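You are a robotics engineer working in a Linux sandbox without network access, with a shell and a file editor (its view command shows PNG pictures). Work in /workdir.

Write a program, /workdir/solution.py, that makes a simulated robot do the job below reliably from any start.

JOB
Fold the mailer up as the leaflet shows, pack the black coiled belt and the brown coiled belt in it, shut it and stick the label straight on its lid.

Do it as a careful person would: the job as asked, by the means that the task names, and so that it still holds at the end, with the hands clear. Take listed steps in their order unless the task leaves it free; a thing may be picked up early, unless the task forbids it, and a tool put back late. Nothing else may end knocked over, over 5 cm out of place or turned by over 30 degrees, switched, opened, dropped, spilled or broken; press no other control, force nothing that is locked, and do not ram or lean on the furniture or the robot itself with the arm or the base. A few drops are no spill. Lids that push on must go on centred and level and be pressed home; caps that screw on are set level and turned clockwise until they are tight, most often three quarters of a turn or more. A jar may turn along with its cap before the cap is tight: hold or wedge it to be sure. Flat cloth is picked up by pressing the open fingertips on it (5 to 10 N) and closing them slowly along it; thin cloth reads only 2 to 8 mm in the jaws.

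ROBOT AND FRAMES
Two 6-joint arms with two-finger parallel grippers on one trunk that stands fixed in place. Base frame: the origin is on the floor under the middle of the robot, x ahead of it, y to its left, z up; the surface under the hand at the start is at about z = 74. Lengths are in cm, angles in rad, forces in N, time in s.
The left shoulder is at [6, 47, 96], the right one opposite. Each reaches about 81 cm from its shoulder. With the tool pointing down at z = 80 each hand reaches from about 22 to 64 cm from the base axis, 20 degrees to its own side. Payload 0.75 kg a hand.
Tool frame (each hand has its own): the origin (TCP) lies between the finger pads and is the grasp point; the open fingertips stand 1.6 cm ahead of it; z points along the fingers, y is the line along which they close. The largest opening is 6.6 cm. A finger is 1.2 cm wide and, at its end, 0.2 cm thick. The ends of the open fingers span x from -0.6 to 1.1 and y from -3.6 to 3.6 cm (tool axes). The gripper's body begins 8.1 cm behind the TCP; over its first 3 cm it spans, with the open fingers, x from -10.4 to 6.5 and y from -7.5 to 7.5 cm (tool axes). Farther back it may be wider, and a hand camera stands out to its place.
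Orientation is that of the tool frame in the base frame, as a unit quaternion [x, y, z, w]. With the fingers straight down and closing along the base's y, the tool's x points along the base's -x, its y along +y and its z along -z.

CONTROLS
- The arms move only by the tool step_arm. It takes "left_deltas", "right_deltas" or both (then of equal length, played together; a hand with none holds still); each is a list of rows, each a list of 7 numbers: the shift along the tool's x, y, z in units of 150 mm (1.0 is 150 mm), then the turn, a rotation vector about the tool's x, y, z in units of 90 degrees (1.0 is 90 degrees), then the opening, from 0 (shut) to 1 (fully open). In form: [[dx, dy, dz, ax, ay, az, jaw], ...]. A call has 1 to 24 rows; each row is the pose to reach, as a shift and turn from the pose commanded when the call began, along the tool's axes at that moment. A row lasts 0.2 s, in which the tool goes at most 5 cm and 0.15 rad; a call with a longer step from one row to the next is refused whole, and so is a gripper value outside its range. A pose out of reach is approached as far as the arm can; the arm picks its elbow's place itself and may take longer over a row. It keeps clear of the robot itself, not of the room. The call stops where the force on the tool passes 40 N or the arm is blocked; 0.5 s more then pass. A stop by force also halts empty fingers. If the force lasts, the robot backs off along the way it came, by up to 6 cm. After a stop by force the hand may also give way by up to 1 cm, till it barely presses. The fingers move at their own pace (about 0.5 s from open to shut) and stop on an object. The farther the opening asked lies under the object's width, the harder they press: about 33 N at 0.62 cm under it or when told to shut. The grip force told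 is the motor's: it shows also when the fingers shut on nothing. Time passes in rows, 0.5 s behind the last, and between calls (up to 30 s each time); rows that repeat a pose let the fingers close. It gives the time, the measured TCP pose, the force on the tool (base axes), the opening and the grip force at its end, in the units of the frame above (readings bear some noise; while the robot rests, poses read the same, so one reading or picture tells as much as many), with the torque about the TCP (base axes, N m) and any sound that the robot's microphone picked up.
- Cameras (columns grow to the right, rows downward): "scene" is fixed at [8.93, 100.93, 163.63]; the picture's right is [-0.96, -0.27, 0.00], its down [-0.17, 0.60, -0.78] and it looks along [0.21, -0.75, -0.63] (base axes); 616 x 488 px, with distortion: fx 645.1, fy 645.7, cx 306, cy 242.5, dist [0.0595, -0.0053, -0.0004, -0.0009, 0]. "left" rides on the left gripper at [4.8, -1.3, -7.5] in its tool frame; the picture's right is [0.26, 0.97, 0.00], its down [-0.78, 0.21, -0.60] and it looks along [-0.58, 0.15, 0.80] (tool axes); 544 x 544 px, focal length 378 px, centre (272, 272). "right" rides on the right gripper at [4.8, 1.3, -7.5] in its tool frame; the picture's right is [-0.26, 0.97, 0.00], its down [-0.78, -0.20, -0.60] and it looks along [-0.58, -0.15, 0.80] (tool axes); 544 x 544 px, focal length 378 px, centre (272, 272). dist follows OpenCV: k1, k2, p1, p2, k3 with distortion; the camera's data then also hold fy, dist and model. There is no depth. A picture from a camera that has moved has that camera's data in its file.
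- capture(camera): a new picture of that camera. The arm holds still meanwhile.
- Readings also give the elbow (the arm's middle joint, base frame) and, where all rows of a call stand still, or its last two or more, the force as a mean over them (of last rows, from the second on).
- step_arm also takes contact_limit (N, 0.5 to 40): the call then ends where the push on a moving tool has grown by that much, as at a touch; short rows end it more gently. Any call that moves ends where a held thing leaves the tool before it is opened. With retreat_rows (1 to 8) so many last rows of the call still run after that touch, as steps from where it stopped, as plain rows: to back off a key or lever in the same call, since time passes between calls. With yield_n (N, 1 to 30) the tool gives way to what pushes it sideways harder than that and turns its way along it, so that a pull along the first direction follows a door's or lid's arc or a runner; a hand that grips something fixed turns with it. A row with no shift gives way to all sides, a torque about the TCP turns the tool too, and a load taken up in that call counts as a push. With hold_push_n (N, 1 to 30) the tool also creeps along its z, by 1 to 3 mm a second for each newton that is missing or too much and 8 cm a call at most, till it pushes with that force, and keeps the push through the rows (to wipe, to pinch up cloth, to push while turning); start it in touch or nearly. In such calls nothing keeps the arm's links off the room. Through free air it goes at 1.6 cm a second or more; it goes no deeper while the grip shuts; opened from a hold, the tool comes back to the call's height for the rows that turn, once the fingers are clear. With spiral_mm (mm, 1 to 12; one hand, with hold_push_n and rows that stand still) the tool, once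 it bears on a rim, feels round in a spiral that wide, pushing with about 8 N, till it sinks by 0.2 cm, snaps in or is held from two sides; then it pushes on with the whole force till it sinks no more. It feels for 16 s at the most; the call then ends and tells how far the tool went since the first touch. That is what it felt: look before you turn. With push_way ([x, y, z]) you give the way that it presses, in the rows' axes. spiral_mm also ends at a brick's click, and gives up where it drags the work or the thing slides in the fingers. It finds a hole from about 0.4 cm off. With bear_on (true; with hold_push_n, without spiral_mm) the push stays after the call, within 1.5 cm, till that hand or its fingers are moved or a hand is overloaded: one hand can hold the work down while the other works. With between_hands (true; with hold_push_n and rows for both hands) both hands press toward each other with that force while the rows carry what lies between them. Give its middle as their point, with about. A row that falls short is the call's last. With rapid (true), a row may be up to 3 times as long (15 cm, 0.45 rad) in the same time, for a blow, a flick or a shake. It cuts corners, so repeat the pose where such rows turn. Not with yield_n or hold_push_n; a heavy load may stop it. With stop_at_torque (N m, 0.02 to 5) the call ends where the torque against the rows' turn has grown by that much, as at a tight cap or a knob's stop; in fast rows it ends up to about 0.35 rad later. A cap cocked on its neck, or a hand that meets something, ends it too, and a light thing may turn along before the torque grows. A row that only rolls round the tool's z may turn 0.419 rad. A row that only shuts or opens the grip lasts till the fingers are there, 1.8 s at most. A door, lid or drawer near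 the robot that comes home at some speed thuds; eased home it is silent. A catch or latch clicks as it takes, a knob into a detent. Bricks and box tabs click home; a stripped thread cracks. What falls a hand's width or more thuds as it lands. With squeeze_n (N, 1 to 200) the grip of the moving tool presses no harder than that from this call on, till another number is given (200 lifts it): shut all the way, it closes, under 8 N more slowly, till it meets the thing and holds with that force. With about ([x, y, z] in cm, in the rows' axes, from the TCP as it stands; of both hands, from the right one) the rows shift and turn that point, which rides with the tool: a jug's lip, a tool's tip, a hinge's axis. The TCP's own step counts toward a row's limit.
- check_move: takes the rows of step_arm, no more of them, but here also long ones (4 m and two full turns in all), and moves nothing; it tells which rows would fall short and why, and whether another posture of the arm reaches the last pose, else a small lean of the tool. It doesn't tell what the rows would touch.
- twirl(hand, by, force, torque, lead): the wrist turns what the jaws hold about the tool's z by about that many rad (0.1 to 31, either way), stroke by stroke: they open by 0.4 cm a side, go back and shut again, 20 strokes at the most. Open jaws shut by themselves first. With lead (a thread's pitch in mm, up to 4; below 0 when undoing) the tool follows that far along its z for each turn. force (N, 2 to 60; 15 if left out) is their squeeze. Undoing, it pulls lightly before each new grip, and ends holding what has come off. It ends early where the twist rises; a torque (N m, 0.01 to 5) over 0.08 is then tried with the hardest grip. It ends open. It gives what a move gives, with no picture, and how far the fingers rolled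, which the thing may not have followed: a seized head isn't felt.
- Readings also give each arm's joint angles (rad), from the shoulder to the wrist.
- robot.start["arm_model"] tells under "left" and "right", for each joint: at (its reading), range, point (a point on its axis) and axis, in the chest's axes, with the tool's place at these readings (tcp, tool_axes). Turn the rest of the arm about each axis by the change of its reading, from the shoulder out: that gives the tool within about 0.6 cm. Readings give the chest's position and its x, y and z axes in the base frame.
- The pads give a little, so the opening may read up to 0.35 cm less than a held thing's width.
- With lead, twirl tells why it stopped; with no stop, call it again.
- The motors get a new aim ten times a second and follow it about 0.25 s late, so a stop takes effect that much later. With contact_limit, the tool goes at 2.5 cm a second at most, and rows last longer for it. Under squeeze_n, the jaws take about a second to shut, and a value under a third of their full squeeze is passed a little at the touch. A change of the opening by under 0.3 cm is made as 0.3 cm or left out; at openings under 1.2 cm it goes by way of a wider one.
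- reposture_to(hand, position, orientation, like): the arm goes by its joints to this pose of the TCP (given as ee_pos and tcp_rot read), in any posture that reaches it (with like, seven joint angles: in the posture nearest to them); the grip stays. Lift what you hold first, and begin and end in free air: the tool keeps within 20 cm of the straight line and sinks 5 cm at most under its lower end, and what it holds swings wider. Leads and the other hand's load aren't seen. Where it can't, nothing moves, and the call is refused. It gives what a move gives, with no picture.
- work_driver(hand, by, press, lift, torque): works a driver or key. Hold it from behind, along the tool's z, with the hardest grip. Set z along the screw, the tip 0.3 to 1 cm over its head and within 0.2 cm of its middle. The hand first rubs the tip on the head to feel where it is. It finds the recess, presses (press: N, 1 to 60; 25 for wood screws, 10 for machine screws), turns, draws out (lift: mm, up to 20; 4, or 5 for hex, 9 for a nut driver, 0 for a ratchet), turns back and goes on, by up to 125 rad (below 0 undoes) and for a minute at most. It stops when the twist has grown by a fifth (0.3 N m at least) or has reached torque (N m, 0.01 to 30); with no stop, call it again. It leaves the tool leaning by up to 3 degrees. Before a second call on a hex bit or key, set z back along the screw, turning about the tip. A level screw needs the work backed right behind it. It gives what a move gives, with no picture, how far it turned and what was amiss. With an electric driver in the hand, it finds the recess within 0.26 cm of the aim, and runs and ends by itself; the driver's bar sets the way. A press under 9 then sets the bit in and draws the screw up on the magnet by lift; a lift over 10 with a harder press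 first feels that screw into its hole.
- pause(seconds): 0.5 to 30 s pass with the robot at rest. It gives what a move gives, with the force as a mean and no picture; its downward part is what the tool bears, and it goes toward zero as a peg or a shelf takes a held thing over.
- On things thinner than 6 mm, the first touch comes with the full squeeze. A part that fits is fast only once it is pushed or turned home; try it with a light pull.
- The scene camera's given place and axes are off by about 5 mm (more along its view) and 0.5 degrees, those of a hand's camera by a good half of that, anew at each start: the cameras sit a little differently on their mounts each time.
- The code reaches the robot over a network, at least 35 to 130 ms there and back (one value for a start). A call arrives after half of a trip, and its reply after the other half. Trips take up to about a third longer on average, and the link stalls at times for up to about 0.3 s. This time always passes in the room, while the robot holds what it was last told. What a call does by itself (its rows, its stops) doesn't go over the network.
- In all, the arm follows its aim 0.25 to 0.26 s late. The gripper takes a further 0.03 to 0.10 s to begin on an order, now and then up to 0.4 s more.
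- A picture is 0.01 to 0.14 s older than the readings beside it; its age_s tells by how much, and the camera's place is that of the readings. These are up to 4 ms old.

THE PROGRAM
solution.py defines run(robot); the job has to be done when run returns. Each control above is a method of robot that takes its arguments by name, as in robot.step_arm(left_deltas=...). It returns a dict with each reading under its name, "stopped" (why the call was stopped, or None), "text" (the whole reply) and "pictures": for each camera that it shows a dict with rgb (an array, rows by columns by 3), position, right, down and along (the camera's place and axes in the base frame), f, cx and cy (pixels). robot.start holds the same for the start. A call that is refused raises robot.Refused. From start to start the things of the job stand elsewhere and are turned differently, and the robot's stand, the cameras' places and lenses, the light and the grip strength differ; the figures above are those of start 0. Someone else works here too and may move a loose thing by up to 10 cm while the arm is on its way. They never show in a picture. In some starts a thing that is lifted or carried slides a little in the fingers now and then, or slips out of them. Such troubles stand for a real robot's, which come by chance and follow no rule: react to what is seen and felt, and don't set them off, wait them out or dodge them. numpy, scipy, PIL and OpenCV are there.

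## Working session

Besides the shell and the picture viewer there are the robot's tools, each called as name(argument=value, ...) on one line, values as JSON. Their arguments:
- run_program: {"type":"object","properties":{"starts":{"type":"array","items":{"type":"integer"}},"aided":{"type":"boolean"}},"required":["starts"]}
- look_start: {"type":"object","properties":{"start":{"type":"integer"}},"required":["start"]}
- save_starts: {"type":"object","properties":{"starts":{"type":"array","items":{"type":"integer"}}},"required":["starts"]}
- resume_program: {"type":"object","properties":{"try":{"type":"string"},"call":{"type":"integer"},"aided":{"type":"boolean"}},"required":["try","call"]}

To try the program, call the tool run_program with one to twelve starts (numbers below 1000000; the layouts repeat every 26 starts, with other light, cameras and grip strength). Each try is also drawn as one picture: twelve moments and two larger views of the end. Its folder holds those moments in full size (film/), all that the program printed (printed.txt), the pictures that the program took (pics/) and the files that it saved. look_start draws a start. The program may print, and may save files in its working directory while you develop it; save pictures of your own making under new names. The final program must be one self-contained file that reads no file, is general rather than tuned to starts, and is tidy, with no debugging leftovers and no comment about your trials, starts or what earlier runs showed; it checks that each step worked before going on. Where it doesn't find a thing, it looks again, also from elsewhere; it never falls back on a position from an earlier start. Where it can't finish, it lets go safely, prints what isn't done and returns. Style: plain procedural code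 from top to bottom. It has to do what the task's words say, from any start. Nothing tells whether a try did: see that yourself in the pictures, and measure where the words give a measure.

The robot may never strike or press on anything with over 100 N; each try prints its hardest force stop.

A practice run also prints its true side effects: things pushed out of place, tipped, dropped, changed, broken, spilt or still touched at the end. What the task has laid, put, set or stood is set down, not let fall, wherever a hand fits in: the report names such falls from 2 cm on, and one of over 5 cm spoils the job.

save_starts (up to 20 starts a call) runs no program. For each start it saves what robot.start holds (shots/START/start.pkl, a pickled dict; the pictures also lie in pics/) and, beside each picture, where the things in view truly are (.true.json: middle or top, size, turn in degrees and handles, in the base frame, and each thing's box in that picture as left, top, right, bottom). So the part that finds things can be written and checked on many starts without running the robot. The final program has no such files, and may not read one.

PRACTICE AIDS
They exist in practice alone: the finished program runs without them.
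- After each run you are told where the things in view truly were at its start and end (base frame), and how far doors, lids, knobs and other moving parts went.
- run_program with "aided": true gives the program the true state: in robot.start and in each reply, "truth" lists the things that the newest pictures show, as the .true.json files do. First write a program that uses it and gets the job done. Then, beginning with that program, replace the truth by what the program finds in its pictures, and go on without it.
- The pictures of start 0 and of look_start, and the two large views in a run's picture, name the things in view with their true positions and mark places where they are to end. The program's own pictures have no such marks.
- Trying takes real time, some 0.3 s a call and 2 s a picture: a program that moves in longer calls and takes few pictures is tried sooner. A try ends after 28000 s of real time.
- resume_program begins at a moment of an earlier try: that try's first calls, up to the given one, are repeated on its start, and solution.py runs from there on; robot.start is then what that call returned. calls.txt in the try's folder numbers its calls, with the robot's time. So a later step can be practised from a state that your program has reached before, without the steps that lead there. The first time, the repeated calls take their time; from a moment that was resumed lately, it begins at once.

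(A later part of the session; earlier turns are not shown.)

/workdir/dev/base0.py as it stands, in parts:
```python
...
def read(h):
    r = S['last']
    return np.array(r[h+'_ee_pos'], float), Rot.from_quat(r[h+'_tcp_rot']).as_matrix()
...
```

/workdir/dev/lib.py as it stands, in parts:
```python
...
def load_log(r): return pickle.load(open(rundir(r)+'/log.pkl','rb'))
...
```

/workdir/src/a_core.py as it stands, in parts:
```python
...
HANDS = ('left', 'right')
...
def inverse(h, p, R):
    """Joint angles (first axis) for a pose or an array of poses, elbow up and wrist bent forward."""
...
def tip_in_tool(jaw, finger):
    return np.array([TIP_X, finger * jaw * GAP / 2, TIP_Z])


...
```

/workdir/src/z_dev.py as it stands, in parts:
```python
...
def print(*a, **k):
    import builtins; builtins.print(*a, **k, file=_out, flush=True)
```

```bash
cd /workdir; cat dev/mv.py; python3 dev/mv.py 087_start233 103 141 2>&1 | cut -c1-230
```

```text
"""python3 dev/mv.py RUN CALL0 CALL1 [hand]: the logged moves"""
exec(open('/workdir/dev/lib.py').read())
M=pickle.load(open(rundir(sys.argv[1])+'/moves.pkl','rb')); a,b=int(sys.argv[2]),int(sys.argv[3]); np.set_printoptions(precision=1)
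for m in M:
    for h in sys.argv[4:] or HANDS:
        e=m[h]
        if a<=e['call']<=b and (e['moved'] or sys.argv[4:]):
            S['box']=e['box']; g=Pose(*e['goal']); p,R=e['true']; B=mirror(h)@box_axes().T
            tp=lambda p,R,j: mirror(h)@to_box(p+R@tip_in_tool(j,0))
            print('#%d'%e['call'],h[0],e['tag'].split('/')[-1][:14],'goal',tp(g.p,g.R,g.jaw),'off',tp(p,R,g.jaw)-tp(g.p,g.R,g.jaw),'push',(B@g.push).round(),'F',(B@np.array(e['F'])).round(),'gap %.1f'%e['gap'],'STOP' if e['stopped'] else '')
#103 l travel goal [7.6 6.5 9.6] off [-0.  -0.1  0.2] push [0. 0. 0.] F [-8.  4.  2.] gap 0.0 
#104 l travel goal [7.6 3.  3.5] off [-0.1 -0.3  0.2] push [0. 0. 0.] F [-8.  5.  2.] gap 0.0 
#105 l touch_down goal [7.6 3.  1.7] off [-0.  -0.3  0.2] push [0. 0. 0.] F [-8.  4.  2.] gap 0.0 
#106 l touch_down goal [ 7.6  3.  -0. ] off [ 0.2 -0.5  0.6] push [0. 0. 0.] F [-9.  4.  6.] gap 0.0 
#107 l hold goal [7.6 3.  0.6] off [ 0.1 -0.4 -0.1] push [  0.   0. -28.] F [ 17. -10.  25.] gap 0.0 
#108 r travel goal [ 7.6 11.6  3.4] off [-0.4  0.4 -0.8] push [0. 0. 0.] F [-4.  5.  2.] gap 4.6 
#109 r touch_down goal [ 7.6 11.6  1.6] off [-0.4  0.4 -0.8] push [0. 0. 0.] F [ 1. -2.  2.] gap 4.6 
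#110 r touch_down goal [ 7.6 11.6  0.9] off [-0.4  0.4 -0.6] push [0. 0. 0.] F [-1.  2.  7.] gap 4.6 
#111 l pry goal [7.6 2.7 0.6] off [0. 0. 0.] push [0. 0. 0.] F [-6.  3.  4.] gap 0.0 STOP
#111 r pry goal [ 7.3 11.9  0.2] off [0. 0. 0.] push [0. 0. 0.] F [-1.  2.  8.] gap 4.6 STOP
#112 l lift_off goal [7.6 2.7 3.6] off [0.1 0.  0. ] push [0. 0. 0.] F [12. -5. -4.] gap 0.0 
#113 l clear_hands goal [7.6 5.2 7.9] off [ 0.   0.1 -0. ] push [0. 0. 0.] F [11. -5. -3.] gap 0.0 
#114 l travel goal [-22.2  32.   25.3] off [-0.3 -0.1 -0.2] push [0. 0. 0.] F [ 3. -0. -0.] gap 6.6 
#115 r clear_hands goal [ 7.4 12.6  5.1] off [ 0.1 -0.   0. ] push [0. 0. 0.] F [ 4. -6. -4.] gap 4.6 
#116 r travel goal [-3.5 37.5 25.3] off [ 0.1  0.2 -0.4] push [0. 0. 0.] F [ 4. -3.  1.] gap 6.5 
#117 r travel goal [-8.1  6.4 22.4] off [-0.2  0.3 -0. ] push [0. 0. 0.] F [-1. 10. -2.] gap 6.5 
#119 r travel goal [-0.5 18.6 17.7] off [0.1 0.3 0. ] push [0. 0. 0.] F [ 3. -5.  0.] gap 6.5 
#121 r travel goal [-3.5 37.6 25.3] off [ 0.1  0.3 -0.3] push [0. 0. 0.] F [-1.  1. -3.] gap 6.5 
#122 l travel goal [-7.8  8.6 22. ] off [-0.1 -0.   0.1] push [0. 0. 0.] F [-3.  3.  0.] gap 6.6 
#124 l travel goal [-1.7 18.5 17.7] off [-0.1  0.1  0.2] push [0. 0. 0.] F [1. 0. 2.] gap 6.6 
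#126 l travel goal [-22.2  31.9  25.3] off [-0.3 -0.1 -0.2] push [0. 0. 0.] F [ 5. -1.  2.] gap 6.6 
#127 l travel goal [-22.2  31.9  25.3] off [-0.3 -0.1 -0.3] push [0. 0. 0.] F [ 3. -1.  1.] gap 6.6 
#128 r travel goal [-3.6 37.6 25.3] off [ 0.2  0.2 -0. ] push [0. 0. 0.] F [ 2. -0. -1.] gap 6.5 
#129 l travel goal [-8.4 22.2  9.5] off [-0.1 -0.   0.2] push [0. 0. 0.] F [-5.  1.  1.] gap 1.9 
#130 l travel goal [-3.  18.   3.3] off [ 0.1 -0.1  0.3] push [0. 0. 0.] F [-5.  3.  2.] gap 0.0 
#131 l touch_down goal [-3.  18.   1.5] off [-0.  -0.2  0.3] push [0. 0. 0.] F [ 1. -0.  3.] gap 0.0 
#132 l touch_down goal [-3.  18.  -0.2] off [-0.1 -0.2  0.4] push [0. 0. 0.] F [-3.  1.  7.] gap 0.0 
#133 l touch_down goal [-3.  18.  -0.5] off [-0.1 -0.2  0.6] push [0. 0. 0.] F [-8.  4. 12.] gap 0.0 
#134 l hold goal [-3.  18.   0.1] off [-0.3 -0.1 -0.2] push [  0.   0. -15.] F [ 1.  1. 12.] gap 0.0 
#135 r travel goal [-0.  18.   3.4] off [0.1 0.  0.1] push [0. 0. 0.] F [-3.  3.  2.] gap 0.0 
#136 r touch_down goal [-0.  18.   1.6] off [ 0.2 -0.   0.2] push [0. 0. 0.] F [ 1. -1.  2.] gap 0.0 
#137 r touch_down goal [-0.  18.  -0.1] off [0.  0.1 0. ] push [0. 0. 0.] F [-1.  3.  6.] gap 0.0 
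#138 r touch_down goal [-0.  18.  -0.4] off [0.  0.1 0.3] push [0. 0. 0.] F [-3.  6. 11.] gap 0.0 
#139 r hold goal [-0. 18. -0.] off [0.  0.1 0. ] push [  0.   0. -15.] F [-1.  2. 20.] gap 0.0 
#140 l carry goal [ 4.1 21.1 -1.4] off [0. 0. 0.] push [0. 0. 0.] F [-2.  3.  2.] gap 0.0 STOP
#140 r carry goal [-7.4 12.  -0. ] off [0. 0. 0.] push [0. 0. 0.] F [-3.  2.  9.] gap 0.0 STOP
#141 l lift_off goal [ 4.1 21.1  1.6] off [-0.1  0.1 -0.2] push [0. 0. 0.] F [ 1. -2. -4.] gap 0.0 
```

```bash
cd /workdir; cat dev/pics.py; python3 - <<'EOF'
import pickle
L=pickle.load(open('runs/087_start233/log.pkl','rb'))
print([(e['call'],e['name'],e['tag'][-20:]) for e in L[:60]])
EOF
```

```text
"""python3 dev/pics.py RUN CALL... : logged pictures at or before these calls"""
exec(open('/workdir/dev/lib.py').read())
L=load_log(sys.argv[1]); tiles=[]
for c in sys.argv[2:]:
    e=[e for e in L if e['call']<=int(c)][-1]; im=raw(e).copy(); im=np.uint8(255*(im/255.)**0.8)
    cv2.putText(im,'%d %s'%(e['call'],e['tag'][-30:]),(4,16),0,0.5,(255,255,0),1); tiles.append(cv2.resize(im,(420,420),interpolation=cv2.INTER_AREA))
sheet(tiles,min(3,len(tiles)))
[(3, 'left', '/calibrate/calibrate'), (5, 'left', '/calibrate/calibrate'), (7, 'left', '/calibrate/calibrate'), (9, 'left', '/calibrate/calibrate'), (11, 'left', '/calibrate/calibrate'), (13, 'left', '/calibrate/calibrate'), (15, 'left', '/calibrate/calibrate'), (19, 'right', '/calibrate/calibrate'), (23, 'right', '/calibrate/calibrate'), (25, 'right', '/calibrate/calibrate'), (27, 'right', '/calibrate/calibrate'), (29, 'right', '/calibrate/calibrate'), (31, 'right', '/calibrate/calibrate'), (33, 'right', '/calibrate/calibrate'), (36, 'left', 'look_around/overview'), (38, 'left', 'look_around/overview'), (40, 'left', 'look_around/overview'),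 (43, 'right', 'look_around/overview'), (45, 'right', 'look_around/overview'), (47, 'right', 'look_around/overview'), (51, 'right', 'k_up_belt/sight_belt'), (53, 'right', 've_belt/pick_up_belt'), (64, 'left', 'k_up_belt/sight_belt'), (66, 'left', 've_belt/pick_up_belt'), (76, 'left', 'get_ready'), (78, 'left', 'get_ready'), (99, 'left', 'iler/raise_back_wall'), (102, 'left', 'iler/raise_back_wall'), (118, 'right', 'fold_mailer/recover'), (120, 'right', 'fold_mailer/recover'), (123, 'left', 'fold_mailer/recover'), (125, 'left', 'fold_mailer/recover'), (149, 'right', 'fold_mailer/recover'), (151, 'right', 'fold_mailer/recover'), (154, 'right', 'fold_mailer/recover'), (156, 'right', 'fold_mailer/recover'), (158, 'right', 'fold_mailer/recover'), (160, 'right', 'fold_mailer/recover'), (162, 'right', 'fold_mailer/recover'), (164, 'right', 'fold_mailer/recover'), (170, 'left', 'fold_mailer/recover'), (172, 'left', 'fold_mailer/recover'), (174, 'left', 'fold_mailer/recover'), (176, 'left', 'fold_mailer/recover'), (178, 'left', 'fold_mailer/recover'), (180, 'left', 'fold_mailer/recover'), (182, 'left', 'fold_mailer/recover'), (184, 'left', 'fold_mailer/recover'), (212, 'right', 'iler/raise_back_wall'), (215, 'right', 'iler/raise_back_wall'), (218, 'right', 'iler/raise_back_wall'), (221, 'right', 'iler/raise_back_wall'), (224, 'right', 'iler/raise_back_wall'), (227, 'right', 'iler/raise_back_wall'), (230, 'right', 'iler/raise_back_wall'), (233, 'right', 'iler/raise_back_wall'), (241, 'right', 'fold_mailer/recover'), (244, 'right', 'fold_mailer/recover'), (247, 'right', 'fold_mailer/recover'), (250, 'right', 'fold_mailer/recover')]
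```

```bash
cd /workdir; python3 - <<'EOF'
exec(open('/workdir/dev/lib.py').read())
import glob
for r in ['087_start233','084_start155','087_start210','087_start220']:
    f=sorted(glob.glob('runs/%s/s*.pkl'%r), key=lambda s:int(s.split('/s')[-1][:-4]))[0]
    d=pickle.load(open(f,'rb')); print(r,d['edge'],d['box'])
M=pickle.load(open('runs/087_start233/moves.pkl','rb'))
for m in M:
    if 139<=m['left']['call']<=141:
        for h in HANDS:
            p,R=m[h]['true']; t=p+R@tip_in_tool(0,0); print(m[h]['call'],h,t)
EOF
cat src/c_setup.py | sed -n 100,238p
```

```text
087_start233 (array([ 0.72, -0.69]), np.float64(18.5)) [37.95 -1.07 -0.98]
084_start155 (array([ 0.71, -0.71]), np.float64(17.0)) [37.8  -0.89 -0.99]
087_start210 (array([1., 0.]), np.float64(17.5)) [24.71  2.53 -0.03]
087_start220 (array([1., 0.]), np.float64(18.0)) [23.4  -0.05  0.05]
139 left [40.78 18.14 73.05]
139 right [ 35.23 -18.09  73.96]
140 left [36.65 16.8  72.55]
140 right [ 35.31 -18.2   73.95]
141 left [36.55 16.84 75.39]
141 right [ 35.29 -18.22  73.96]
def find_belts(views):
    """The rough places of the belts, by colour: dark rings with something paler all round."""
    green = top_view(views, BELT_HEIGHT)[..., 1]
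    x, y = np.mgrid[-9:10, -9:10] * MAP_STEP
    radius, contrasts = np.hypot(x, y), []
    for a in range(0, 360, 45):
        sector = x * cos(a) + y * sin(a) > cos(25) * radius
        inner, outer = (cv2.filter2D(green, -1, np.float32(mask / mask.sum())) for mask in
                        (sector & (abs(radius - 1.7) < 0.6), sector & (abs(radius - 3.7) < 0.6)))
        contrasts.append((outer - inner) / (outer + 0.1) * (inner > 0.02))
    open_table = cv2.blur(np.float32(green > 0.45), (31, 31))
    score, belts = np.sort(contrasts, 0)[:4].mean(0) * np.minimum(1, 1.4 * open_table) ** 2, {}
    score[(MAP[..., :2] @ S['edge'][0] < S['edge'][1] + 2) | (np.linalg.norm(MAP[..., :2], axis=2) > 85)] = 0
    score[painted(np.array(PANELS['floor'][3]), S['box']) > 0] = 0
    while score.max() > 0.3:
        place = MAP[np.unravel_index(score.argmax(), score.shape)][:2].copy()
        belts.setdefault(colour_of(place, views), place)
        score[np.linalg.norm(MAP[..., :2] - place, axis=2) < 2 * BELT_RADIUS] = 0
    belts.pop(None, None)
    return belts


def find_table_edge(rgb):
    """The table's near edge, as its inward normal and its distance from the robot."""
    card, table = card_and_table(rgb)
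    near = (np.linalg.norm(MAP[..., :2] - [30, 0], axis=2) < 50) & (rgb.sum(2) > 0) & ~card
    cells, votes, lines = MAP[near][:, :2], np.where(table[near], 1, -1), []
    for angle in range(-80, 81):
        normal = np.array([cos(angle), sin(angle)])
        strips, depths = np.histogram(cells @ normal, np.arange(0, 45, MAP_STEP), weights=votes)
        steps = np.convolve(strips, [1] * 8 + [-1] * 8, 'valid')
        lines.append((steps.max(), normal, depths[steps.argmax() + 8]))
    return max(lines, key=lambda line: line[0])[1:]


def find_leaflet(rgb):
    """The heights of the leaning leaflet over the map.  It shows by its pictures, which are card-coloured too."""
    normal, edge = S['edge']
    others = painted(OUTLINE, S['box'])
    for belt in S['belts'].values():
        others[np.linalg.norm(MAP[..., :2] - belt, axis=2) < BELT_RADIUS] = 1
    prints = card_and_table(rgb)[0] & ~widened(others, 3) & (MAP[..., :2] @ normal > edge + 25)
    prints = cv2.morphologyEx(prints.astype(np.uint8), cv2.MORPH_OPEN, np.ones((4, 4)))
    count, groups = cv2.connectedComponents(widened(prints, 6).astype(np.uint8))
    if count < 2:
        return np.zeros(prints.shape)
    cells = MAP[(groups == np.bincount(groups[prints > 0]).argmax()) & (prints > 0)][:, :2]
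    hull = cv2.convexHull(np.float32(np.vstack([cells, cells + 30 * normal])))[:, 0]
    return 0.9 * MAP_STEP * distance_transform_edt(widened(painted(hull, np.zeros(3)), 5.5))


def survey(views):
    """Find the table's edge, the leaflet, the feeder and the belts.  True if all that is needed was seen."""
    flat = top_view(views, 0)
    S['edge'], S['label'] = find_table_edge(flat), find_label(views)
    S['belts'] = find_belts(views)
    S['leaflet'] = find_leaflet(flat)
    return S['label'] is not None and 'black' in S['belts'] and 'brown' in S['belts']


# ---------------------------------------------------------------- getting ready

def park_pose(h):
    return Pose(np.array([27.0, 36.0 * SIDE[h], 101.0]), DOWN, 1.0)


def viewing_pose(target, distance, lean, roll):
    """A pose whose camera looks at a point, the fingers leaning by (x, y) and rolled."""
    R = frame([lean[0], lean[1], -1], [-sin(roll), cos(roll), 0])
    return Pose(target - R @ (np.array([4.8, 0, -7.5]) + distance * unit([-0.42, 0, 0.9])), R, 1.0)


def overview(attempt):
    """Pictures of the whole table from high above, from other places at each attempt."""
    views, (ahead, aside) = [], [(0, 0), (5, 5), (-4, 8), (4, -4)][attempt]
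    for h, s in SIDE.items():
        for x, y, lean in ((38, 4, (-0.2, -0.45)), (58, 18, (0.05, -0.3)), (42, 38, (-0.25, 0))):
            target = np.array([x + ahead, s * (y + aside), TABLE])
            move(step=4, **{h: viewing_pose(target, 44, (lean[0], s * lean[1]), 0)})
            views.append(look(h))
        move(step=4, **{h: park_pose(h)})
    return views


def calibration_poses(h):
    """Some well spread poses from which the hand sees much of the blank's outline."""
    rng = np.random.default_rng(S['effort'])
    poses = []
    for _ in range(8000):
        target = to_base([rng.uniform(-3, 16), rng.uniform(-11, 11), 0])
        pose = viewing_pose(target, rng.uniform(20, 32), rng.uniform(-0.7, 0.7, 2), rng.uniform(-100, 100))
        p, R = pose[:2]
        if (86 < p[2] < 98 and 27 < p[0] < 50 and (p - 20 * R[:, 2])[0] > 26 and slack(h, p, R) > 0.15
                and abs(inverse(h, p, R)[3]) < 1.3):
            poses.append(pose)
    if len(poses) < 20:
        raise Trouble('the mailer lies out of reach')
    joints = np.array([inverse(h, pose.p, pose.R) for pose in poses[:250]]) * [2, 2, 1.5, 1, 1, 0.6]
    chosen = [int(np.argmin(np.linalg.norm(joints - joints.mean(0), axis=1)))]
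    while len(chosen) < 7:
        chosen.append(int(np.argmax(np.linalg.norm(joints[:, None] - joints[chosen], axis=2).min(1))))
    return [poses[i] for i in sorted(chosen, key=lambda i: joints[i, 5])]


def balance(h, views):
    """Take a hand camera's colour cast from the table round the blank's far part."""
    ring = placed((RIM + 3 * RIM_OUT)[RIM[:, 0] > -5], S['box'])
    pixels = np.vstack([sample_rgb(view, project(view, ring[steepness(view, ring) > 0])) for view in views])
    pixels = pixels[pixels.mean(1) > np.median(pixels.mean(1))]
    cast = np.median(pixels / pixels.mean(1, keepdims=True), 0)
    S['white'][h] = S['white'][h] * cast
    for view in views:
        view.update(colours(view['rgb'] / cast))


def calibrate():
    """Learn how each hand and its camera really sit, from pictures of the blank, which are returned."""
    views = []
    for h in HANDS:
        for pose in calibration_poses(h):
            move(step=4, **{h: pose})
            views.append(look(h))
        move(step=4, **{h: park_pose(h)})
        balance(h, [view for view in views if view['name'] == h])
    for view in views:
        view['match'] = match_blank(view, S['box'])
    if any(sum(v['name'] == h and v['match'] is not None for v in views) < 4 for h in HANDS):
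        raise Trouble('too little of the blank is seen')
    misfit = fit_arms(views)
    note('calibrated', misfit)
    for h in HANDS:
        S[h]['goal'] = Pose(*forward(h, S[h]['q'] + joint_error(S[h]['cal'], S[h]['q'])), 1.0)
    if misfit > 1.5:
        raise Trouble('the pictures of the blank do not agree')
    for view in views:
        place_camera(view, S[view['name']]['cal'])
    return views
```

View /workdir/runs/087_start233/film.png

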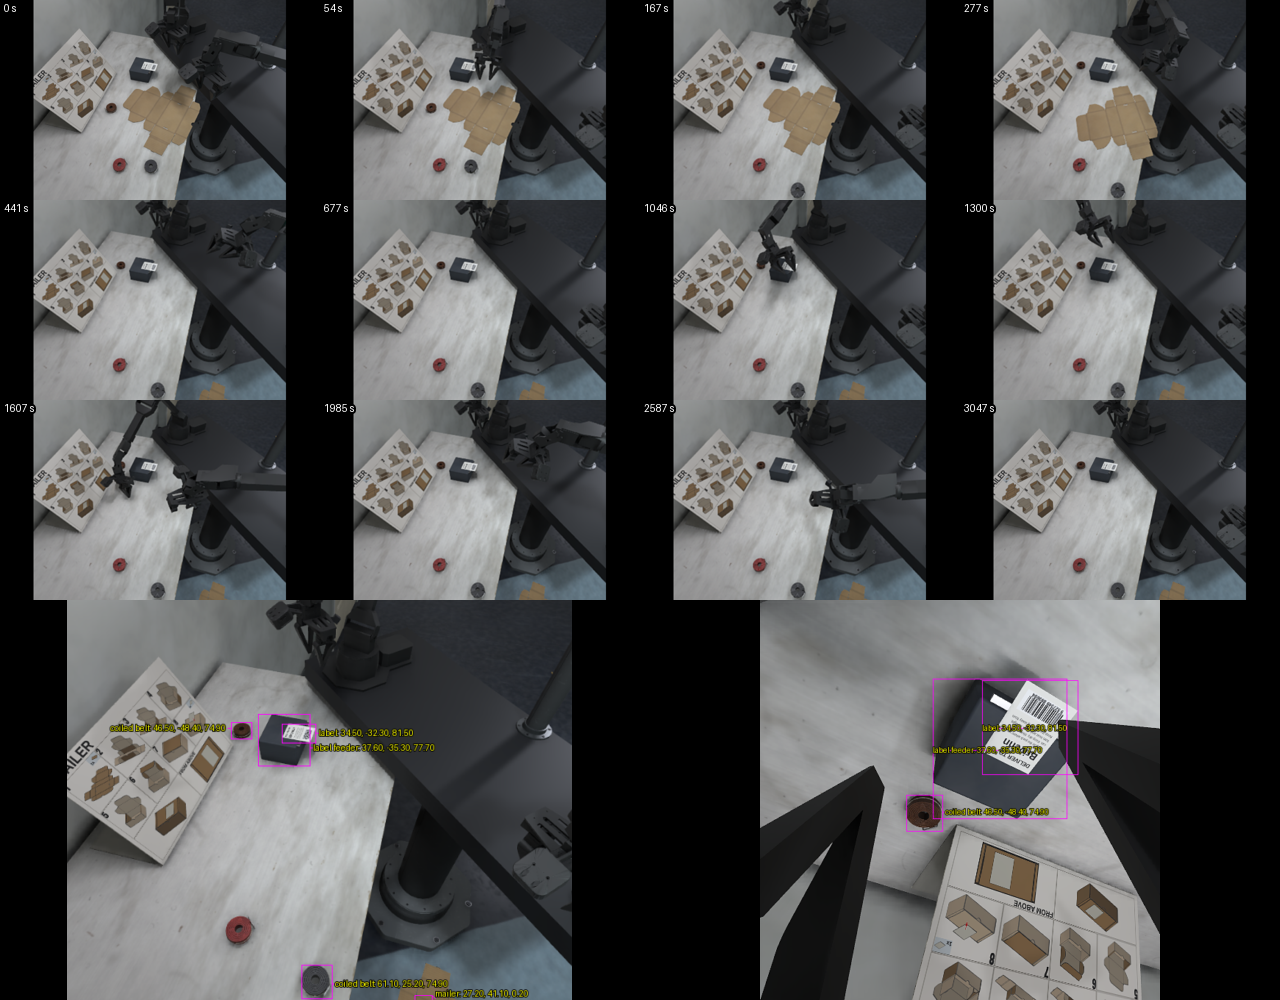

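```bash
cd /workdir; sed -n 105,123p runs/087_start223/out.txt | cut -c1-170; python3 dev/mv.py 087_start223 615 632 right | cut -c1-200; echo; sed -n 122,131p runs/087_start210/out.txt | cut -c1-170; python3 - <<'EOF'
exec(open('/workdir/dev/lib.py').read())
M=pickle.load(open('runs/087_start210/moves.pkl','rb'))
for m in M:
    e=m['right']
    if 572<=e['call']<=590 and e['moved']:
        print(e['call'],e['tag'][-22:],e['read'][0],inverse('right',*e['read']),'goal',inverse('right',*e['goal'][:2]))
EOF
grep -E "^ *58[0-6]" runs/087_start210/calls.txt | cut -c1-200
```

```text
    label [-15.07 -29.09   7.5 ] 3 0 [81.4, 81.6]
label_lid/stick_label t=1646 #620 | tuck=102  ERR:tuck=102/88
    label [-15.16 -29.34   7.5 ] 3 0 [81.4, 81.6]
    sight_label/fit_label label [-0.6  -0.33  0.   -6.73] 0.88
    stick_label/peel_label lean (52, -5)
lay_label/sight_held_label t=1674 #631 | front=93 tuck=61  ERR:tuck=61/88 ERR:lw=88/98
    label [-14.94 -28.93   7.5 ] 3 0 [81.4, 81.6]
    sight_held_label/fit_label label [  1.32   0.     0.44 -19.34] 0.23
Trying to stick the label on: the label is not in the fingers
label_lid/recover t=1701 #640 | front=89 tuck=86 
    label [-15.21 -29.33   7.5 ] 3 0 [81.4, 81.6]
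label_lid/recover t=1717 #645 |  
    label [-14.94 -29.13   7.5 ] 3 0 [81.4, 81.6]
label_lid/stick_label t=1735 #651 |  
    label [-15.11 -29.37   7.5 ] 3 0 [81.4, 81.6]
    sight_label/fit_label label [0.03 0.03 0.   0.  ] 0.89
    stick_label/peel_label lean (52, -5)
lay_label/sight_held_label t=1763 #662 | tuck=62  ERR:tuck=62/88 ERR:lw=88/98
    label [-14.95 -28.94   7.5 ] 3 0 [81.4, 81.5]
#615 r travel goal [-29.   36.9  25.3] off [-0.3  0.1 -0.2] push [0. 0. 0.] F [ 3. -0. -0.] gap 6.6 
#616 r travel goal [-11.7  13.5  22.9] off [-0.2 -0.   0.1] push [0. 0. 0.] F [-3.  4. -1.] gap 6.6 
#617 r travel goal [-7.5  7.5 22.5] off [-0.2 -0.   0.4] push [0. 0. 0.] F [-3.  4. -0.] gap 6.6 
#619 r travel goal [-2.6 19.5 16.2] off [0.  0.1 0. ] push [0. 0. 0.] F [2. 0. 3.] gap 6.6 
#621 r travel goal [-15.6  28.3  21.2] off [ 0.  -0.1 -0. ] push [0. 0. 0.] F [ 8. -2. -0.] gap 6.6 
#623 r travel goal [-18.7  29.2   9.2] off [-0.1  0.   0.4] push [0. 0. 0.] F [ 0. -2.  4.] gap 3.3 
#624 r peel_label goal [-17.   29.3   8. ] off [ 0.1 -0.   0.1] push [0. 0. 0.] F [ 2. -0.  3.] gap 0.0 
#625 r peel_label goal [-15.5  29.2  12.3] off [-0.  -0.1  0.1] push [0. 0. 0.] F [-0. -1. -5.] gap 0.0 
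#626 r peel_label goal [-15.5  29.2  16.3] off [-0.1  0.1  0.1] push [0. 0. 0.] F [ 1. -0. -3.] gap 0.0 
#627 r travel goal [-1.8  2.  12.2] off [-0.  -0.1  0.2] push [0. 0. 0.] F [-4.  6.  1.] gap 0.0 
#628 r travel goal [-1.8  2.  12.2] off [ 0.  -0.2  0.2] push [0. 0. 0.] F [-4.  5.  1.] gap 0.0 
#630 r travel goal [-1.8  2.  12.2] off [ 0.  -0.2  0.2] push [0. 0. 0.] F [-3.  5.  0.] gap 0.0 
#632 r clear_hands goal [-1.6  1.6 12.2] off [ 0.  -0.2  0.2] push [0. 0. 0.] F [-2.  4.  1.] gap 0.0 

  ** recover/clear_hands t=1470 right hand out of reach, approac : row 2 (row 2: joint 6 at its end (1 is at the shoulder); short by 1.2 
  ** recover/clear_hands t=1471 right hand out of reach, approac : row 2 (row 2: joint 6 at its end (1 is at the shoulder); short by 0.9 
  ** park/travel t=1472 right hand out of reach, approac : row 2 (row 2: joint 6 at its end (1 is at the shoulder); short by 1.0 
  ** park/travel t=1473 right hand out of reach, approac : row 1 (row 1: joint 6 at its end (1 is at the shoulder); short by 0.3 
  ** park/travel t=1474 right hand out of reach, approac : row 1 (row 1: joint 6 at its end (1 is at the shoulder); short by 0.7 
  ** park/travel t=1475 right hand out of reach, approac : row 1 (row 1: joint 6 at its end (1 is at the shoulder); short by 0.8 
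Backing off: row 1 (row 1: joint 6 at its end (1 is at the shoulder); short by 0.8 cm and 0.07 rad)
label_lid/recover t=1484 #579 |  
    label [-17.68 -42.8   15.  ] 18 51 [85.7, 92.3]
  ** lay_label/travel t=1490 right hand out of reach, approac : row 2 (row 2: joint 6 at its end (1 is at the shoulder); short by 2.2 
572 lear_hands/park/travel [ 24.9  -39.34  92.6 ] [-0.42 -0.61  2.83  1.02  1.05  3.03] goal [ 0.1  -0.7   1.64  0.27  1.91 -1.49]
573 lear_hands/park/travel [ 25.01 -39.32  92.48] [-0.42 -0.59  2.83  1.03  1.04  3.03] goal [ 0.13 -0.7   1.67  0.26  1.88 -1.39]
574 lear_hands/park/travel [ 25.2  -39.38  92.37] [-0.42 -0.58  2.83  1.04  1.03  3.02] goal [ 0.15 -0.7   1.7   0.25  1.86 -1.3 ]
575 lear_hands/park/travel [ 25.32 -39.25  92.16] [-0.41 -0.56  2.83  1.05  1.02  3.03] goal [ 0.17 -0.69  1.74  0.24  1.84 -1.21]
581 label/lay_label/travel [ 25.39 -39.11  91.91] [-0.39 -0.56  2.84  1.06  1.    3.02] goal [ 0.37 -0.68  1.76  0.12  1.77 -1.  ]
584 id/recover/clear_hands [ 23.11 -42.18  94.97] [-0.73 -0.67  2.78  0.88  1.34  3.04] goal [ 0.31 -0.63  1.55  0.15  1.94 -1.02]
585 lear_hands/park/travel [ 23.11 -42.24  94.97] [-0.74 -0.67  2.78  0.88  1.34  3.04] goal [ 0.33 -0.63  1.6   0.13  1.91 -0.94]
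586 lear_hands/park/travel [ 23.14 -42.26  94.95] [-0.74 -0.67  2.78  0.88  1.34  3.04] goal [ 0.34 -0.64  1.65  0.13  1.88 -0.85]
587 lear_hands/park/travel [ 23.32 -42.39  94.9 ] [-0.74 -0.66  2.78  0.89  1.33  3.03] goal [ 0.35 -0.63  1.69  0.12  1.86 -0.77]
588 lear_hands/park/travel [ 23.41 -42.37  94.73] [-0.73 -0.66  2.78  0.89  1.32  3.04] goal [ 0.36 -0.63  1.73  0.11  1.83 -0.68]
589 id/recover/clear_hands [ 21.34 -45.18  97.58] [-1.   -0.69  2.69  0.77  1.58  3.01] goal [ 0.32 -0.58  1.51  0.13  1.99 -0.7 ]
590 lear_hands/park/travel [ 21.79 -45.12  97.17] [-0.97 -0.69  2.69  0.78  1.54  3.04] goal [ 0.34 -0.59  1.59  0.11  1.94 -0.59]
580 1488.7 s step_arm
581 1489.8 s step_arm
582 1491.3 s step_arm
583 1492.8 s step_arm
584 1494.2 s step_arm
585 1495.3 s step_arm
586 1496.2 s step_arm
```

```bash
cd /workdir; sed -n 100,121p runs/087_start210/out.txt | cut -c1-150; python3 - <<'EOF'
exec(open('/workdir/dev/lib.py').read())
M=pickle.load(open('runs/087_start210/moves.pkl','rb'))
for m in M:
    e=m['right']
    if 545<=e['call']<=571 and e['moved']:
        print(e['call'],e['tag'][-22:],e['read'][0],inverse('right',*e['read']),'goal',e['goal'][0],inverse('right',*e['goal'][:2]))
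d=pickle.load(open('start0/start.pkl','rb')) if 0 else None
import glob
st=pickle.load(open(glob.glob('shots/*/start.pkl')[0],'rb'))
print([j['range'] for j in st['arm_model']['right']['joints']] if 'joints' in st['arm_model']['right'] else st['arm_model']['right'])
EOF
grep -nE "Trying|Backing|label|lean" runs/087_start223/out.txt | head -24 | cut -c1-150
```

```text
  ** recover/clear_hands t=1440 right hand out of reach, approac : row 1 (row 1: joint 6 at its end (1 is at the shoulder); short by 0.8 
  ** recover/clear_hands t=1441 right hand out of reach, approac : row 1 (row 1: joint 6 at its end (1 is at the shoulder); short by 0.5 
  ** recover/clear_hands t=1442 right hand out of reach, approac : row 1 (row 1: joint 6 at its end (1 is at the shoulder); short by 0.8 
  ** recover/clear_hands t=1442 right hand out of reach, approac : row 1 (row 1: joint 6 at its end (1 is at the shoulder); short by 1.3 
Backing off: row 1 (row 1: joint 6 at its end (1 is at the shoulder); short by 1.3 cm and 0.0 rad)
label_lid/recover t=1451 #554 |  
    label [-15.31 -38.75  12.8 ] 21 51 [83.7, 89.9]
  ** lay_label/travel t=1457 right hand out of reach, approac : row 2 (row 2: joint 6 at its end (1 is at the shoulder); short by 1.3 
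  ** lay_label/travel t=1458 right hand out of reach, approac : row 1 (row 1: joint 6 at its end (1 is at the shoulder); short by 1.1 
  ** lay_label/travel t=1459 right hand out of reach, approac : row 1 (row 1: joint 6 at its end (1 is at the shoulder); short by 1.1 
  ** lay_label/travel t=1460 right hand out of reach, approac : row 1 (row 1: joint 6 at its end (1 is at the shoulder); short by 1.9 
Trying to stick the label on: row 1 (row 1: joint 6 at its end (1 is at the shoulder); short by 1.9 cm and 0.105 rad)
  ** recover/clear_hands t=1463 right hand out of reach, approac : row 1 (row 1: joint 6 at its end (1 is at the shoulder); short by 0.9 
  ** recover/clear_hands t=1464 right hand out of reach, approac : row 1 (row 1: joint 6 at its end (1 is at the shoulder); short by 0.9 
  ** recover/clear_hands t=1465 right hand out of reach, approac : row 1 (row 1: joint 6 at its end (1 is at the shoulder); short by 0.9 
  ** recover/clear_hands t=1466 right hand out of reach, approac : row 1 (row 1: joint 6 at its end (1 is at the shoulder); short by 1.0 
Backing off: row 1 (row 1: joint 6 at its end (1 is at the shoulder); short by 1.0 cm and 0.0 rad)
  ** recover/clear_hands t=1467 right hand out of reach, approac : row 1 (row 1: joint 6 at its end (1 is at the shoulder); short by 1.0 
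  ** recover/clear_hands t=1468 right hand out of reach, approac : row 1 (row 1: joint 6 at its end (1 is at the shoulder); short by 0.6 
  ** recover/clear_hands t=1468 right hand out of reach, approac : row 1 (row 1: joint 6 at its end (1 is at the shoulder); short by 0.7 
  ** recover/clear_hands t=1469 right hand out of reach, approac : row 1 (row 1: joint 6 at its end (1 is at the shoulder); short by 0.9 
Backing off: row 1 (row 1: joint 6 at its end (1 is at the shoulder); short by 0.9 cm and 0.0 rad)
545 id/recover/clear_hands [ 28.16 -33.05  89.19] [ 0.16 -0.36  2.79  1.36  0.55  3.01] goal [ 24.21 -38.29 106.65] [-0.06 -0.84  2.33  0.53  1.33 -2.15]
546 id/recover/clear_hands [ 28.01 -33.28  89.49] [ 0.14 -0.38  2.8   1.35  0.56  3.01] goal [ 23.78 -38.88 107.66] [-0.12 -0.85  2.3   0.54  1.39 -2.18]
547 id/recover/clear_hands [ 27.79 -33.63  89.67] [ 0.12 -0.4   2.81  1.34  0.58  3.01] goal [ 23.36 -39.47 108.68] [-0.18 -0.86  2.27  0.56  1.45 -2.21]
548 id/recover/clear_hands [ 27.63 -34.01  89.71] [ 0.08 -0.41  2.81  1.32  0.61  3.01] goal [ 22.94 -40.06 109.7 ] [-0.24 -0.86  2.24  0.57  1.52 -2.24]
549 id/recover/clear_hands [ 27.4  -34.53  89.91] [ 0.04 -0.42  2.82  1.29  0.65  3.02] goal [ 22.52 -40.65 110.72] [-0.31 -0.87  2.2   0.58  1.58 -2.28]
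550 id/recover/clear_hands [ 27.29 -34.69  90.09] [ 0.02 -0.44  2.82  1.27  0.67  3.01] goal [ 22.09 -41.24 111.74] [-0.37 -0.86  2.17  0.6   1.65 -2.32]
556 label/lay_label/travel [ 27.25 -34.68  90.08] [ 0.02 -0.44  2.82  1.28  0.67  3.01] goal [ 22.49 -40.12 111.13] [-0.17 -0.86  2.17  0.5   1.56 -2.1 ]
557 label/lay_label/travel [ 27.35 -34.51  89.86] [ 0.05 -0.43  2.82  1.3   0.64  3.01] goal [ 22.89 -39.01 110.52] [ 0.01 -0.83  2.16  0.4   1.49 -1.89]
558 label/lay_label/travel [ 27.4  -34.38  89.83] [ 0.06 -0.43  2.82  1.31  0.63  3.02] goal [ 23.28 -37.89 109.91] [ 0.17 -0.8   2.15  0.31  1.44 -1.69]
559 label/lay_label/travel [ 27.4  -34.29  89.68] [ 0.07 -0.42  2.82  1.31  0.62  3.02] goal [ 23.88 -36.22 108.99] [ 0.37 -0.74  2.14  0.18  1.39 -1.43]
562 id/recover/clear_hands [ 27.41 -34.44  89.6 ] [ 0.06 -0.42  2.83  1.32  0.62  3.01] goal [ 23.56 -36.58 110.14] [ 0.35 -0.75  2.1   0.19  1.44 -1.44]
563 id/recover/clear_hands [ 27.33 -34.65  89.61] [ 0.05 -0.42  2.83  1.3   0.63  3.01] goal [ 23.25 -36.95 111.3 ] [ 0.34 -0.75  2.06  0.19  1.48 -1.45]
564 id/recover/clear_hands [ 27.18 -35.14  89.99] [-0.   -0.45  2.83  1.27  0.67  3.01] goal [ 22.93 -37.31 112.45] [ 0.32 -0.75  2.02  0.2   1.53 -1.46]
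565 id/recover/clear_hands [ 26.91 -35.63  90.46] [-0.05 -0.48  2.84  1.25  0.72  3.02] goal [ 22.61 -37.67 113.6 ] [ 0.3  -0.75  1.98  0.21  1.57 -1.47]
566 id/recover/clear_hands [ 26.77 -35.82  90.51] [-0.07 -0.49  2.84  1.23  0.73  3.02] goal [ 22.3  -38.03 114.76] [ 0.27 -0.75  1.94  0.21  1.62 -1.48]
567 id/recover/clear_hands [ 26.62 -36.11  90.6 ] [-0.09 -0.5   2.84  1.22  0.75  3.02] goal [ 21.98 -38.4  115.91] [ 0.25 -0.75  1.9   0.22  1.66 -1.49]
568 id/recover/clear_hands [ 26.35 -36.62  90.79] [-0.14 -0.51  2.84  1.18  0.79  3.01] goal [ 21.67 -38.76 117.06] [ 0.23 -0.75  1.85  0.23  1.7  -1.5 ]
569 id/recover/clear_hands [ 26.06 -37.14  91.16] [-0.2  -0.53  2.84  1.15  0.85  3.01] goal [ 21.35 -39.12 118.22] [ 0.2  -0.74  1.81  0.24  1.75 -1.52]
570 id/recover/clear_hands [ 25.44 -37.95  91.57] [-0.29 -0.56  2.84  1.09  0.93  3.02] goal [ 20.72 -39.85 120.53] [ 0.14 -0.72  1.71  0.26  1.84 -1.55]
571 id/recover/clear_hands [ 24.71 -39.31  92.64] [-0.43 -0.61  2.83  1.01  1.06  3.03] goal [ 20.08 -40.58 122.83] [ 0.07 -0.7   1.61  0.3   1.93 -1.58]
{'at': [1.06465, 0.33458, 0.0, 1.13324, 0.00035, 1.69035, 1.05802], 'range': [[-3.05433, 3.05433], [-1.81514, 1.22173], [0.0, 0.0], [0.03491, 3.10669], [-3.05433, 3.05433], [-1.8326, 2.19911], [-3.05433, 3.05433]], 'point': [[6.0, -47.0, -4.81], [6.0, -47.0, 0.0], [6.0, -47.0, 0.0], [13.5, -33.46, 26.38], [23.15, -16.06, 28.44], [27.97, -7.36, 29.46], [27.88, -7.51, 18.99]], 'axis': [[0.0, 0.0, 1.0], [-0.8746, 0.4848, 0.0], [0.0, 0.0, 0.0], [-0.8746, 0.4848, 0.0], [0.4822, 0.87, 0.1028], [-0.8746, 0.4848, 0.0004], [-0.0083, -0.0143, -0.9999]], 'slides': [False, False, False, False, False, False, False], 'tcp': [27.81, -7.65, 9.49], 'tool_axes': [[-1.0, -0.0058, 0.0076], [-0.0059, 0.9999, -0.0142], [-0.0075, -0.0143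, -0.9999]]}
61:Trying to lock the right wall: roll side wall did not work
80:  >> press_label ('left',) [42.   8.7 19.8] 0.0
95:label_lid/stick_label t=1560 #588 | rw=97 
96:    sight_label/fit_label label [ 0.12 -0.06  0.   -0.  ] 0.89
97:    stick_label/peel_label lean (52, -10)
98:lay_label/sight_held_label t=1587 #599 | front=93 tuck=63 lw=88  ERR:tuck=63/88 ERR:lw=88/98
99:    label [-14.95 -28.91   7.5 ] 3 0 [81.4, 81.6]
100:    sight_held_label/fit_label label [  1.22   0.12   0.58 -18.62] 0.23
101:Trying to stick the label on: the label is not in the fingers
102:label_lid/recover t=1614 #609 | tuck=86 
103:    label [-15.22 -29.34   7.5 ] 3 0 [81.4, 81.6]
104:label_lid/recover t=1629 #614 |  
105:    label [-15.07 -29.09   7.5 ] 3 0 [81.4, 81.6]
106:label_lid/stick_label t=1646 #620 | tuck=102  ERR:tuck=102/88
107:    label [-15.16 -29.34   7.5 ] 3 0 [81.4, 81.6]
108:    sight_label/fit_label label [-0.6  -0.33  0.   -6.73] 0.88
109:    stick_label/peel_label lean (52, -5)
110:lay_label/sight_held_label t=1674 #631 | front=93 tuck=61  ERR:tuck=61/88 ERR:lw=88/98
111:    label [-14.94 -28.93   7.5 ] 3 0 [81.4, 81.6]
112:    sight_held_label/fit_label label [  1.32   0.     0.44 -19.34] 0.23
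113:Trying to stick the label on: the label is not in the fingers
114:label_lid/recover t=1701 #640 | front=89 tuck=86 
115:    label [-15.21 -29.33   7.5 ] 3 0 [81.4, 81.6]
116:label_lid/recover t=1717 #645 |  
```

```bash
cd /workdir; grep -n "lean" runs/087_start210/out.txt; sed -n 82,95p runs/087_start210/out.txt | cut -c1-150; python3 - <<'EOF'
exec(open('/workdir/dev/lib.py').read())
M=pickle.load(open('runs/087_start210/moves.pkl','rb'))
for m in M:
    e=m['right']
    if 520<=e['call']<=536 and e['moved']:
        print(e['call'],e['tag'][-22:],e['read'][0],inverse('right',*e['read']),'goal',e['goal'][0],inverse('right',*e['goal'][:2]))
M=pickle.load(open('runs/087_start223/moves.pkl','rb'))
for m in M:
    e=m['right']
    if 588<=e['call']<=596 and e['moved']:
        print(e['call'],e['tag'][-22:],e['read'][0],inverse('right',*e['read']),'goal',e['goal'][0],inverse('right',*e['goal'][:2]), e['true'][0]-e['goal'][0])
L=load_log('087_start223')
for e in L:
    if 'sight_label' in e['tag']:
        t=[t for t in e['truth'] if t['name']=='label'][0]; print(e['call'],t['centre'],t['yaw'])
import glob
for n in (588,599,620,631):
    d=pickle.load(open('runs/087_start223/s%d.pkl'%n,'rb')); print(n,d['label']*[1,1,57.3],d['gauge'],d['right']['cal'])
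EOF
python3 dev/pics.py 087_start223 590 622 654
```

```text
67:    stick_label/peel_label lean (36, 20)
  ** recover/clear_hands t=1412 right hand out of reach, approac : row 1 (row 1: joint 6 at its end (1 is at the shoulder); short by 0.7 
  ** recover/clear_hands t=1413 right hand out of reach, approac : row 1 (row 1: joint 6 at its end (1 is at the shoulder); short by 1.0 
  ** recover/clear_hands t=1414 right hand out of reach, approac : row 1 (row 1: joint 6 at its end (1 is at the shoulder); short by 1.5 
Backing off: row 1 (row 1: joint 6 at its end (1 is at the shoulder); short by 1.5 cm and 0.017 rad)
label_lid/recover t=1423 #534 | tuck=86 lw=90 
    label [-13.34 -35.8   11.2 ] 20 54 [81.9, 88.4]
  ** lay_label/travel t=1429 right hand out of reach, approac : row 2 (row 2: joint 6 at its end (1 is at the shoulder); short by 2.1 
Trying to stick the label on: row 2 (row 2: joint 6 at its end (1 is at the shoulder); short by 2.1 cm and 0.105 rad)
  ** recover/clear_hands t=1433 right hand out of reach, approac : row 1 (row 1: joint 6 at its end (1 is at the shoulder); short by 0.7 
  ** recover/clear_hands t=1434 right hand out of reach, approac : row 1 (row 1: joint 6 at its end (1 is at the shoulder); short by 0.8 
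  ** recover/clear_hands t=1435 right hand out of reach, approac : row 1 (row 1: joint 6 at its end (1 is at the shoulder); short by 1.1 
  ** recover/clear_hands t=1436 right hand out of reach, approac : row 1 (row 1: joint 6 at its end (1 is at the shoulder); short by 1.4 
Backing off: row 1 (row 1: joint 6 at its end (1 is at the shoulder); short by 1.4 cm and 0.017 rad)
  ** recover/clear_hands t=1436 right hand out of reach, approac : row 1 (row 1: joint 6 at its end (1 is at the shoulder); short by 0.8 
520 id/recover/clear_hands [ 30.75 -28.73  87.08] [ 0.39 -0.15  2.66  1.53  0.38  3.02] goal [ 31.24 -29.28  90.62] [ 0.37 -0.28  2.61  1.11  0.42 -2.68]
521 id/recover/clear_hands [ 30.59 -28.87  87.26] [ 0.39 -0.16  2.67  1.52  0.38  3.02] goal [ 30.78 -29.95  91.57] [ 0.35 -0.33  2.62  1.02  0.46 -2.6 ]
522 id/recover/clear_hands [ 30.32 -29.4   87.45] [ 0.36 -0.18  2.68  1.52  0.4   3.02] goal [ 30.32 -30.62  92.52] [ 0.32 -0.39  2.62  0.94  0.5  -2.53]
523 id/recover/clear_hands [ 30.11 -29.69  87.64] [ 0.35 -0.2   2.69  1.5   0.41  3.02] goal [ 29.86 -31.29  93.47] [ 0.3  -0.44  2.62  0.88  0.56 -2.47]
524 id/recover/clear_hands [ 29.97 -29.88  87.68] [ 0.35 -0.21  2.7   1.5   0.41  3.02] goal [ 29.4  -31.96  94.42] [ 0.26 -0.49  2.61  0.82  0.61 -2.43]
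525 id/recover/clear_hands [ 29.79 -30.07  87.77] [ 0.34 -0.22  2.71  1.49  0.42  3.02] goal [ 28.94 -32.63  95.37] [ 0.23 -0.54  2.61  0.78  0.67 -2.39]
526 id/recover/clear_hands [ 29.75 -30.29  88.02] [ 0.33 -0.23  2.72  1.49  0.42  3.02] goal [ 28.48 -33.3   96.32] [ 0.2  -0.59  2.6   0.75  0.73 -2.37]
527 id/recover/clear_hands [ 29.64 -30.7   88.32] [ 0.3  -0.25  2.73  1.48  0.44  3.01] goal [ 28.02 -33.97  97.27] [ 0.16 -0.63  2.59  0.72  0.79 -2.36]
528 id/recover/clear_hands [ 29.38 -30.92  88.21] [ 0.29 -0.26  2.74  1.48  0.45  3.02] goal [ 27.56 -34.64  98.22] [ 0.12 -0.67  2.58  0.7   0.86 -2.35]
529 id/recover/clear_hands [ 29.24 -31.18  88.35] [ 0.28 -0.27  2.74  1.45  0.46  3.01] goal [ 27.1  -35.31  99.17] [ 0.07 -0.71  2.56  0.69  0.93 -2.35]
530 id/recover/clear_hands [ 29.2  -31.33  88.59] [ 0.27 -0.29  2.75  1.45  0.46  3.02] goal [ 26.64 -35.97 100.12] [ 0.03 -0.74  2.54  0.68  0.99 -2.35]
536 label/lay_label/travel [ 29.12 -31.31  88.63] [ 0.27 -0.29  2.75  1.46  0.46  3.01] goal [ 27.17 -34.16  99.52] [ 0.23 -0.68  2.5   0.51  0.9  -2.05]
589 bel/sight_label/travel [ 36.5  -23.55  96.81] [ 0.71  0.35  1.45 -0.11  1.69 -0.1 ] goal [ 36.74 -22.46  96.66] [ 0.73  0.36  1.43 -0.11  1.67 -0.08] [-0.01  0.08  0.16]
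591 abel/peel_label/travel [ 33.51 -25.15  84.39] [ 0.96  0.18  2.63 -2.25  0.71  1.11] goal [ 32.85 -24.76  84.11] [ 0.98  0.17  2.63 -2.23  0.68  1.1 ] [ 0.02 -0.01 -0.27]
592 stick_label/peel_label [ 35.26 -24.79  83.5 ] [ 0.91  0.24  2.59 -2.33  0.71  1.15] goal [ 34.59 -24.36  82.96] [ 0.93  0.25  2.58 -2.32  0.68  1.15] [ 0.02 -0.06 -0.04]
593 stick_label/peel_label [ 36.49 -24.37  87.8 ] [ 0.88  0.08  2.54 -2.14  0.58  0.87] goal [ 35.87 -23.61  87.27] [ 0.9   0.09  2.53 -2.1   0.55  0.86] [ 0.07 -0.05  0.13]
594 stick_label/peel_label [ 36.29 -24.68  91.47] [ 0.88 -0.06  2.51 -1.86  0.5   0.56] goal [ 35.87 -23.61  91.27] [ 0.9  -0.05  2.49 -1.81  0.48  0.53] [-0.03 -0.12  0.04]
595 label/lay_label/travel [39.71  5.27 87.44] [ 1.26  0.85  1.21 -1.26  1.    0.16] goal [38.97  6.42 86.99] [ 1.27  0.87  1.19 -1.25  0.97  0.17] [-0.15  0.07  0.33]
590 [37.6, -23.8, 81.5] -61.0
622 [37.2, -24.4, 81.5] -67.0
653 [37.2, -24.4, 81.5] -67.0
684 [37.2, -24.4, 81.5] -67.0
715 [37.2, -24.4, 81.5] -67.0
746 [37.2, -24.4, 81.5] -67.0
588 [ 38. -23.  30.] [-0.01  0.45  0.01] [ 0.02  0.01 -0.02  0.01 -0.02  0.01  0.17 -0.12  0.06 -0.    0.    0.    0.   -0.03]
599 [ 38.13 -22.99  30.  ] [-0.01  0.45  0.01] [ 0.02  0.01 -0.02  0.01 -0.02  0.01  0.17 -0.12  0.06 -0.    0.    0.    0.   -0.03]
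620 [ 38.13 -22.99  30.  ] [-0.01  0.45  0.01] [ 0.02  0.01 -0.02  0.01 -0.02  0.01  0.17 -0.12  0.06 -0.    0.    0.    0.   -0.03]
631 [ 37.78 -23.58  23.27] [-0.01  0.45  0.01] [ 0.02  0.01 -0.02  0.01 -0.02  0.01  0.17 -0.12  0.06 -0.    0.    0.    0.   -0.03]
```

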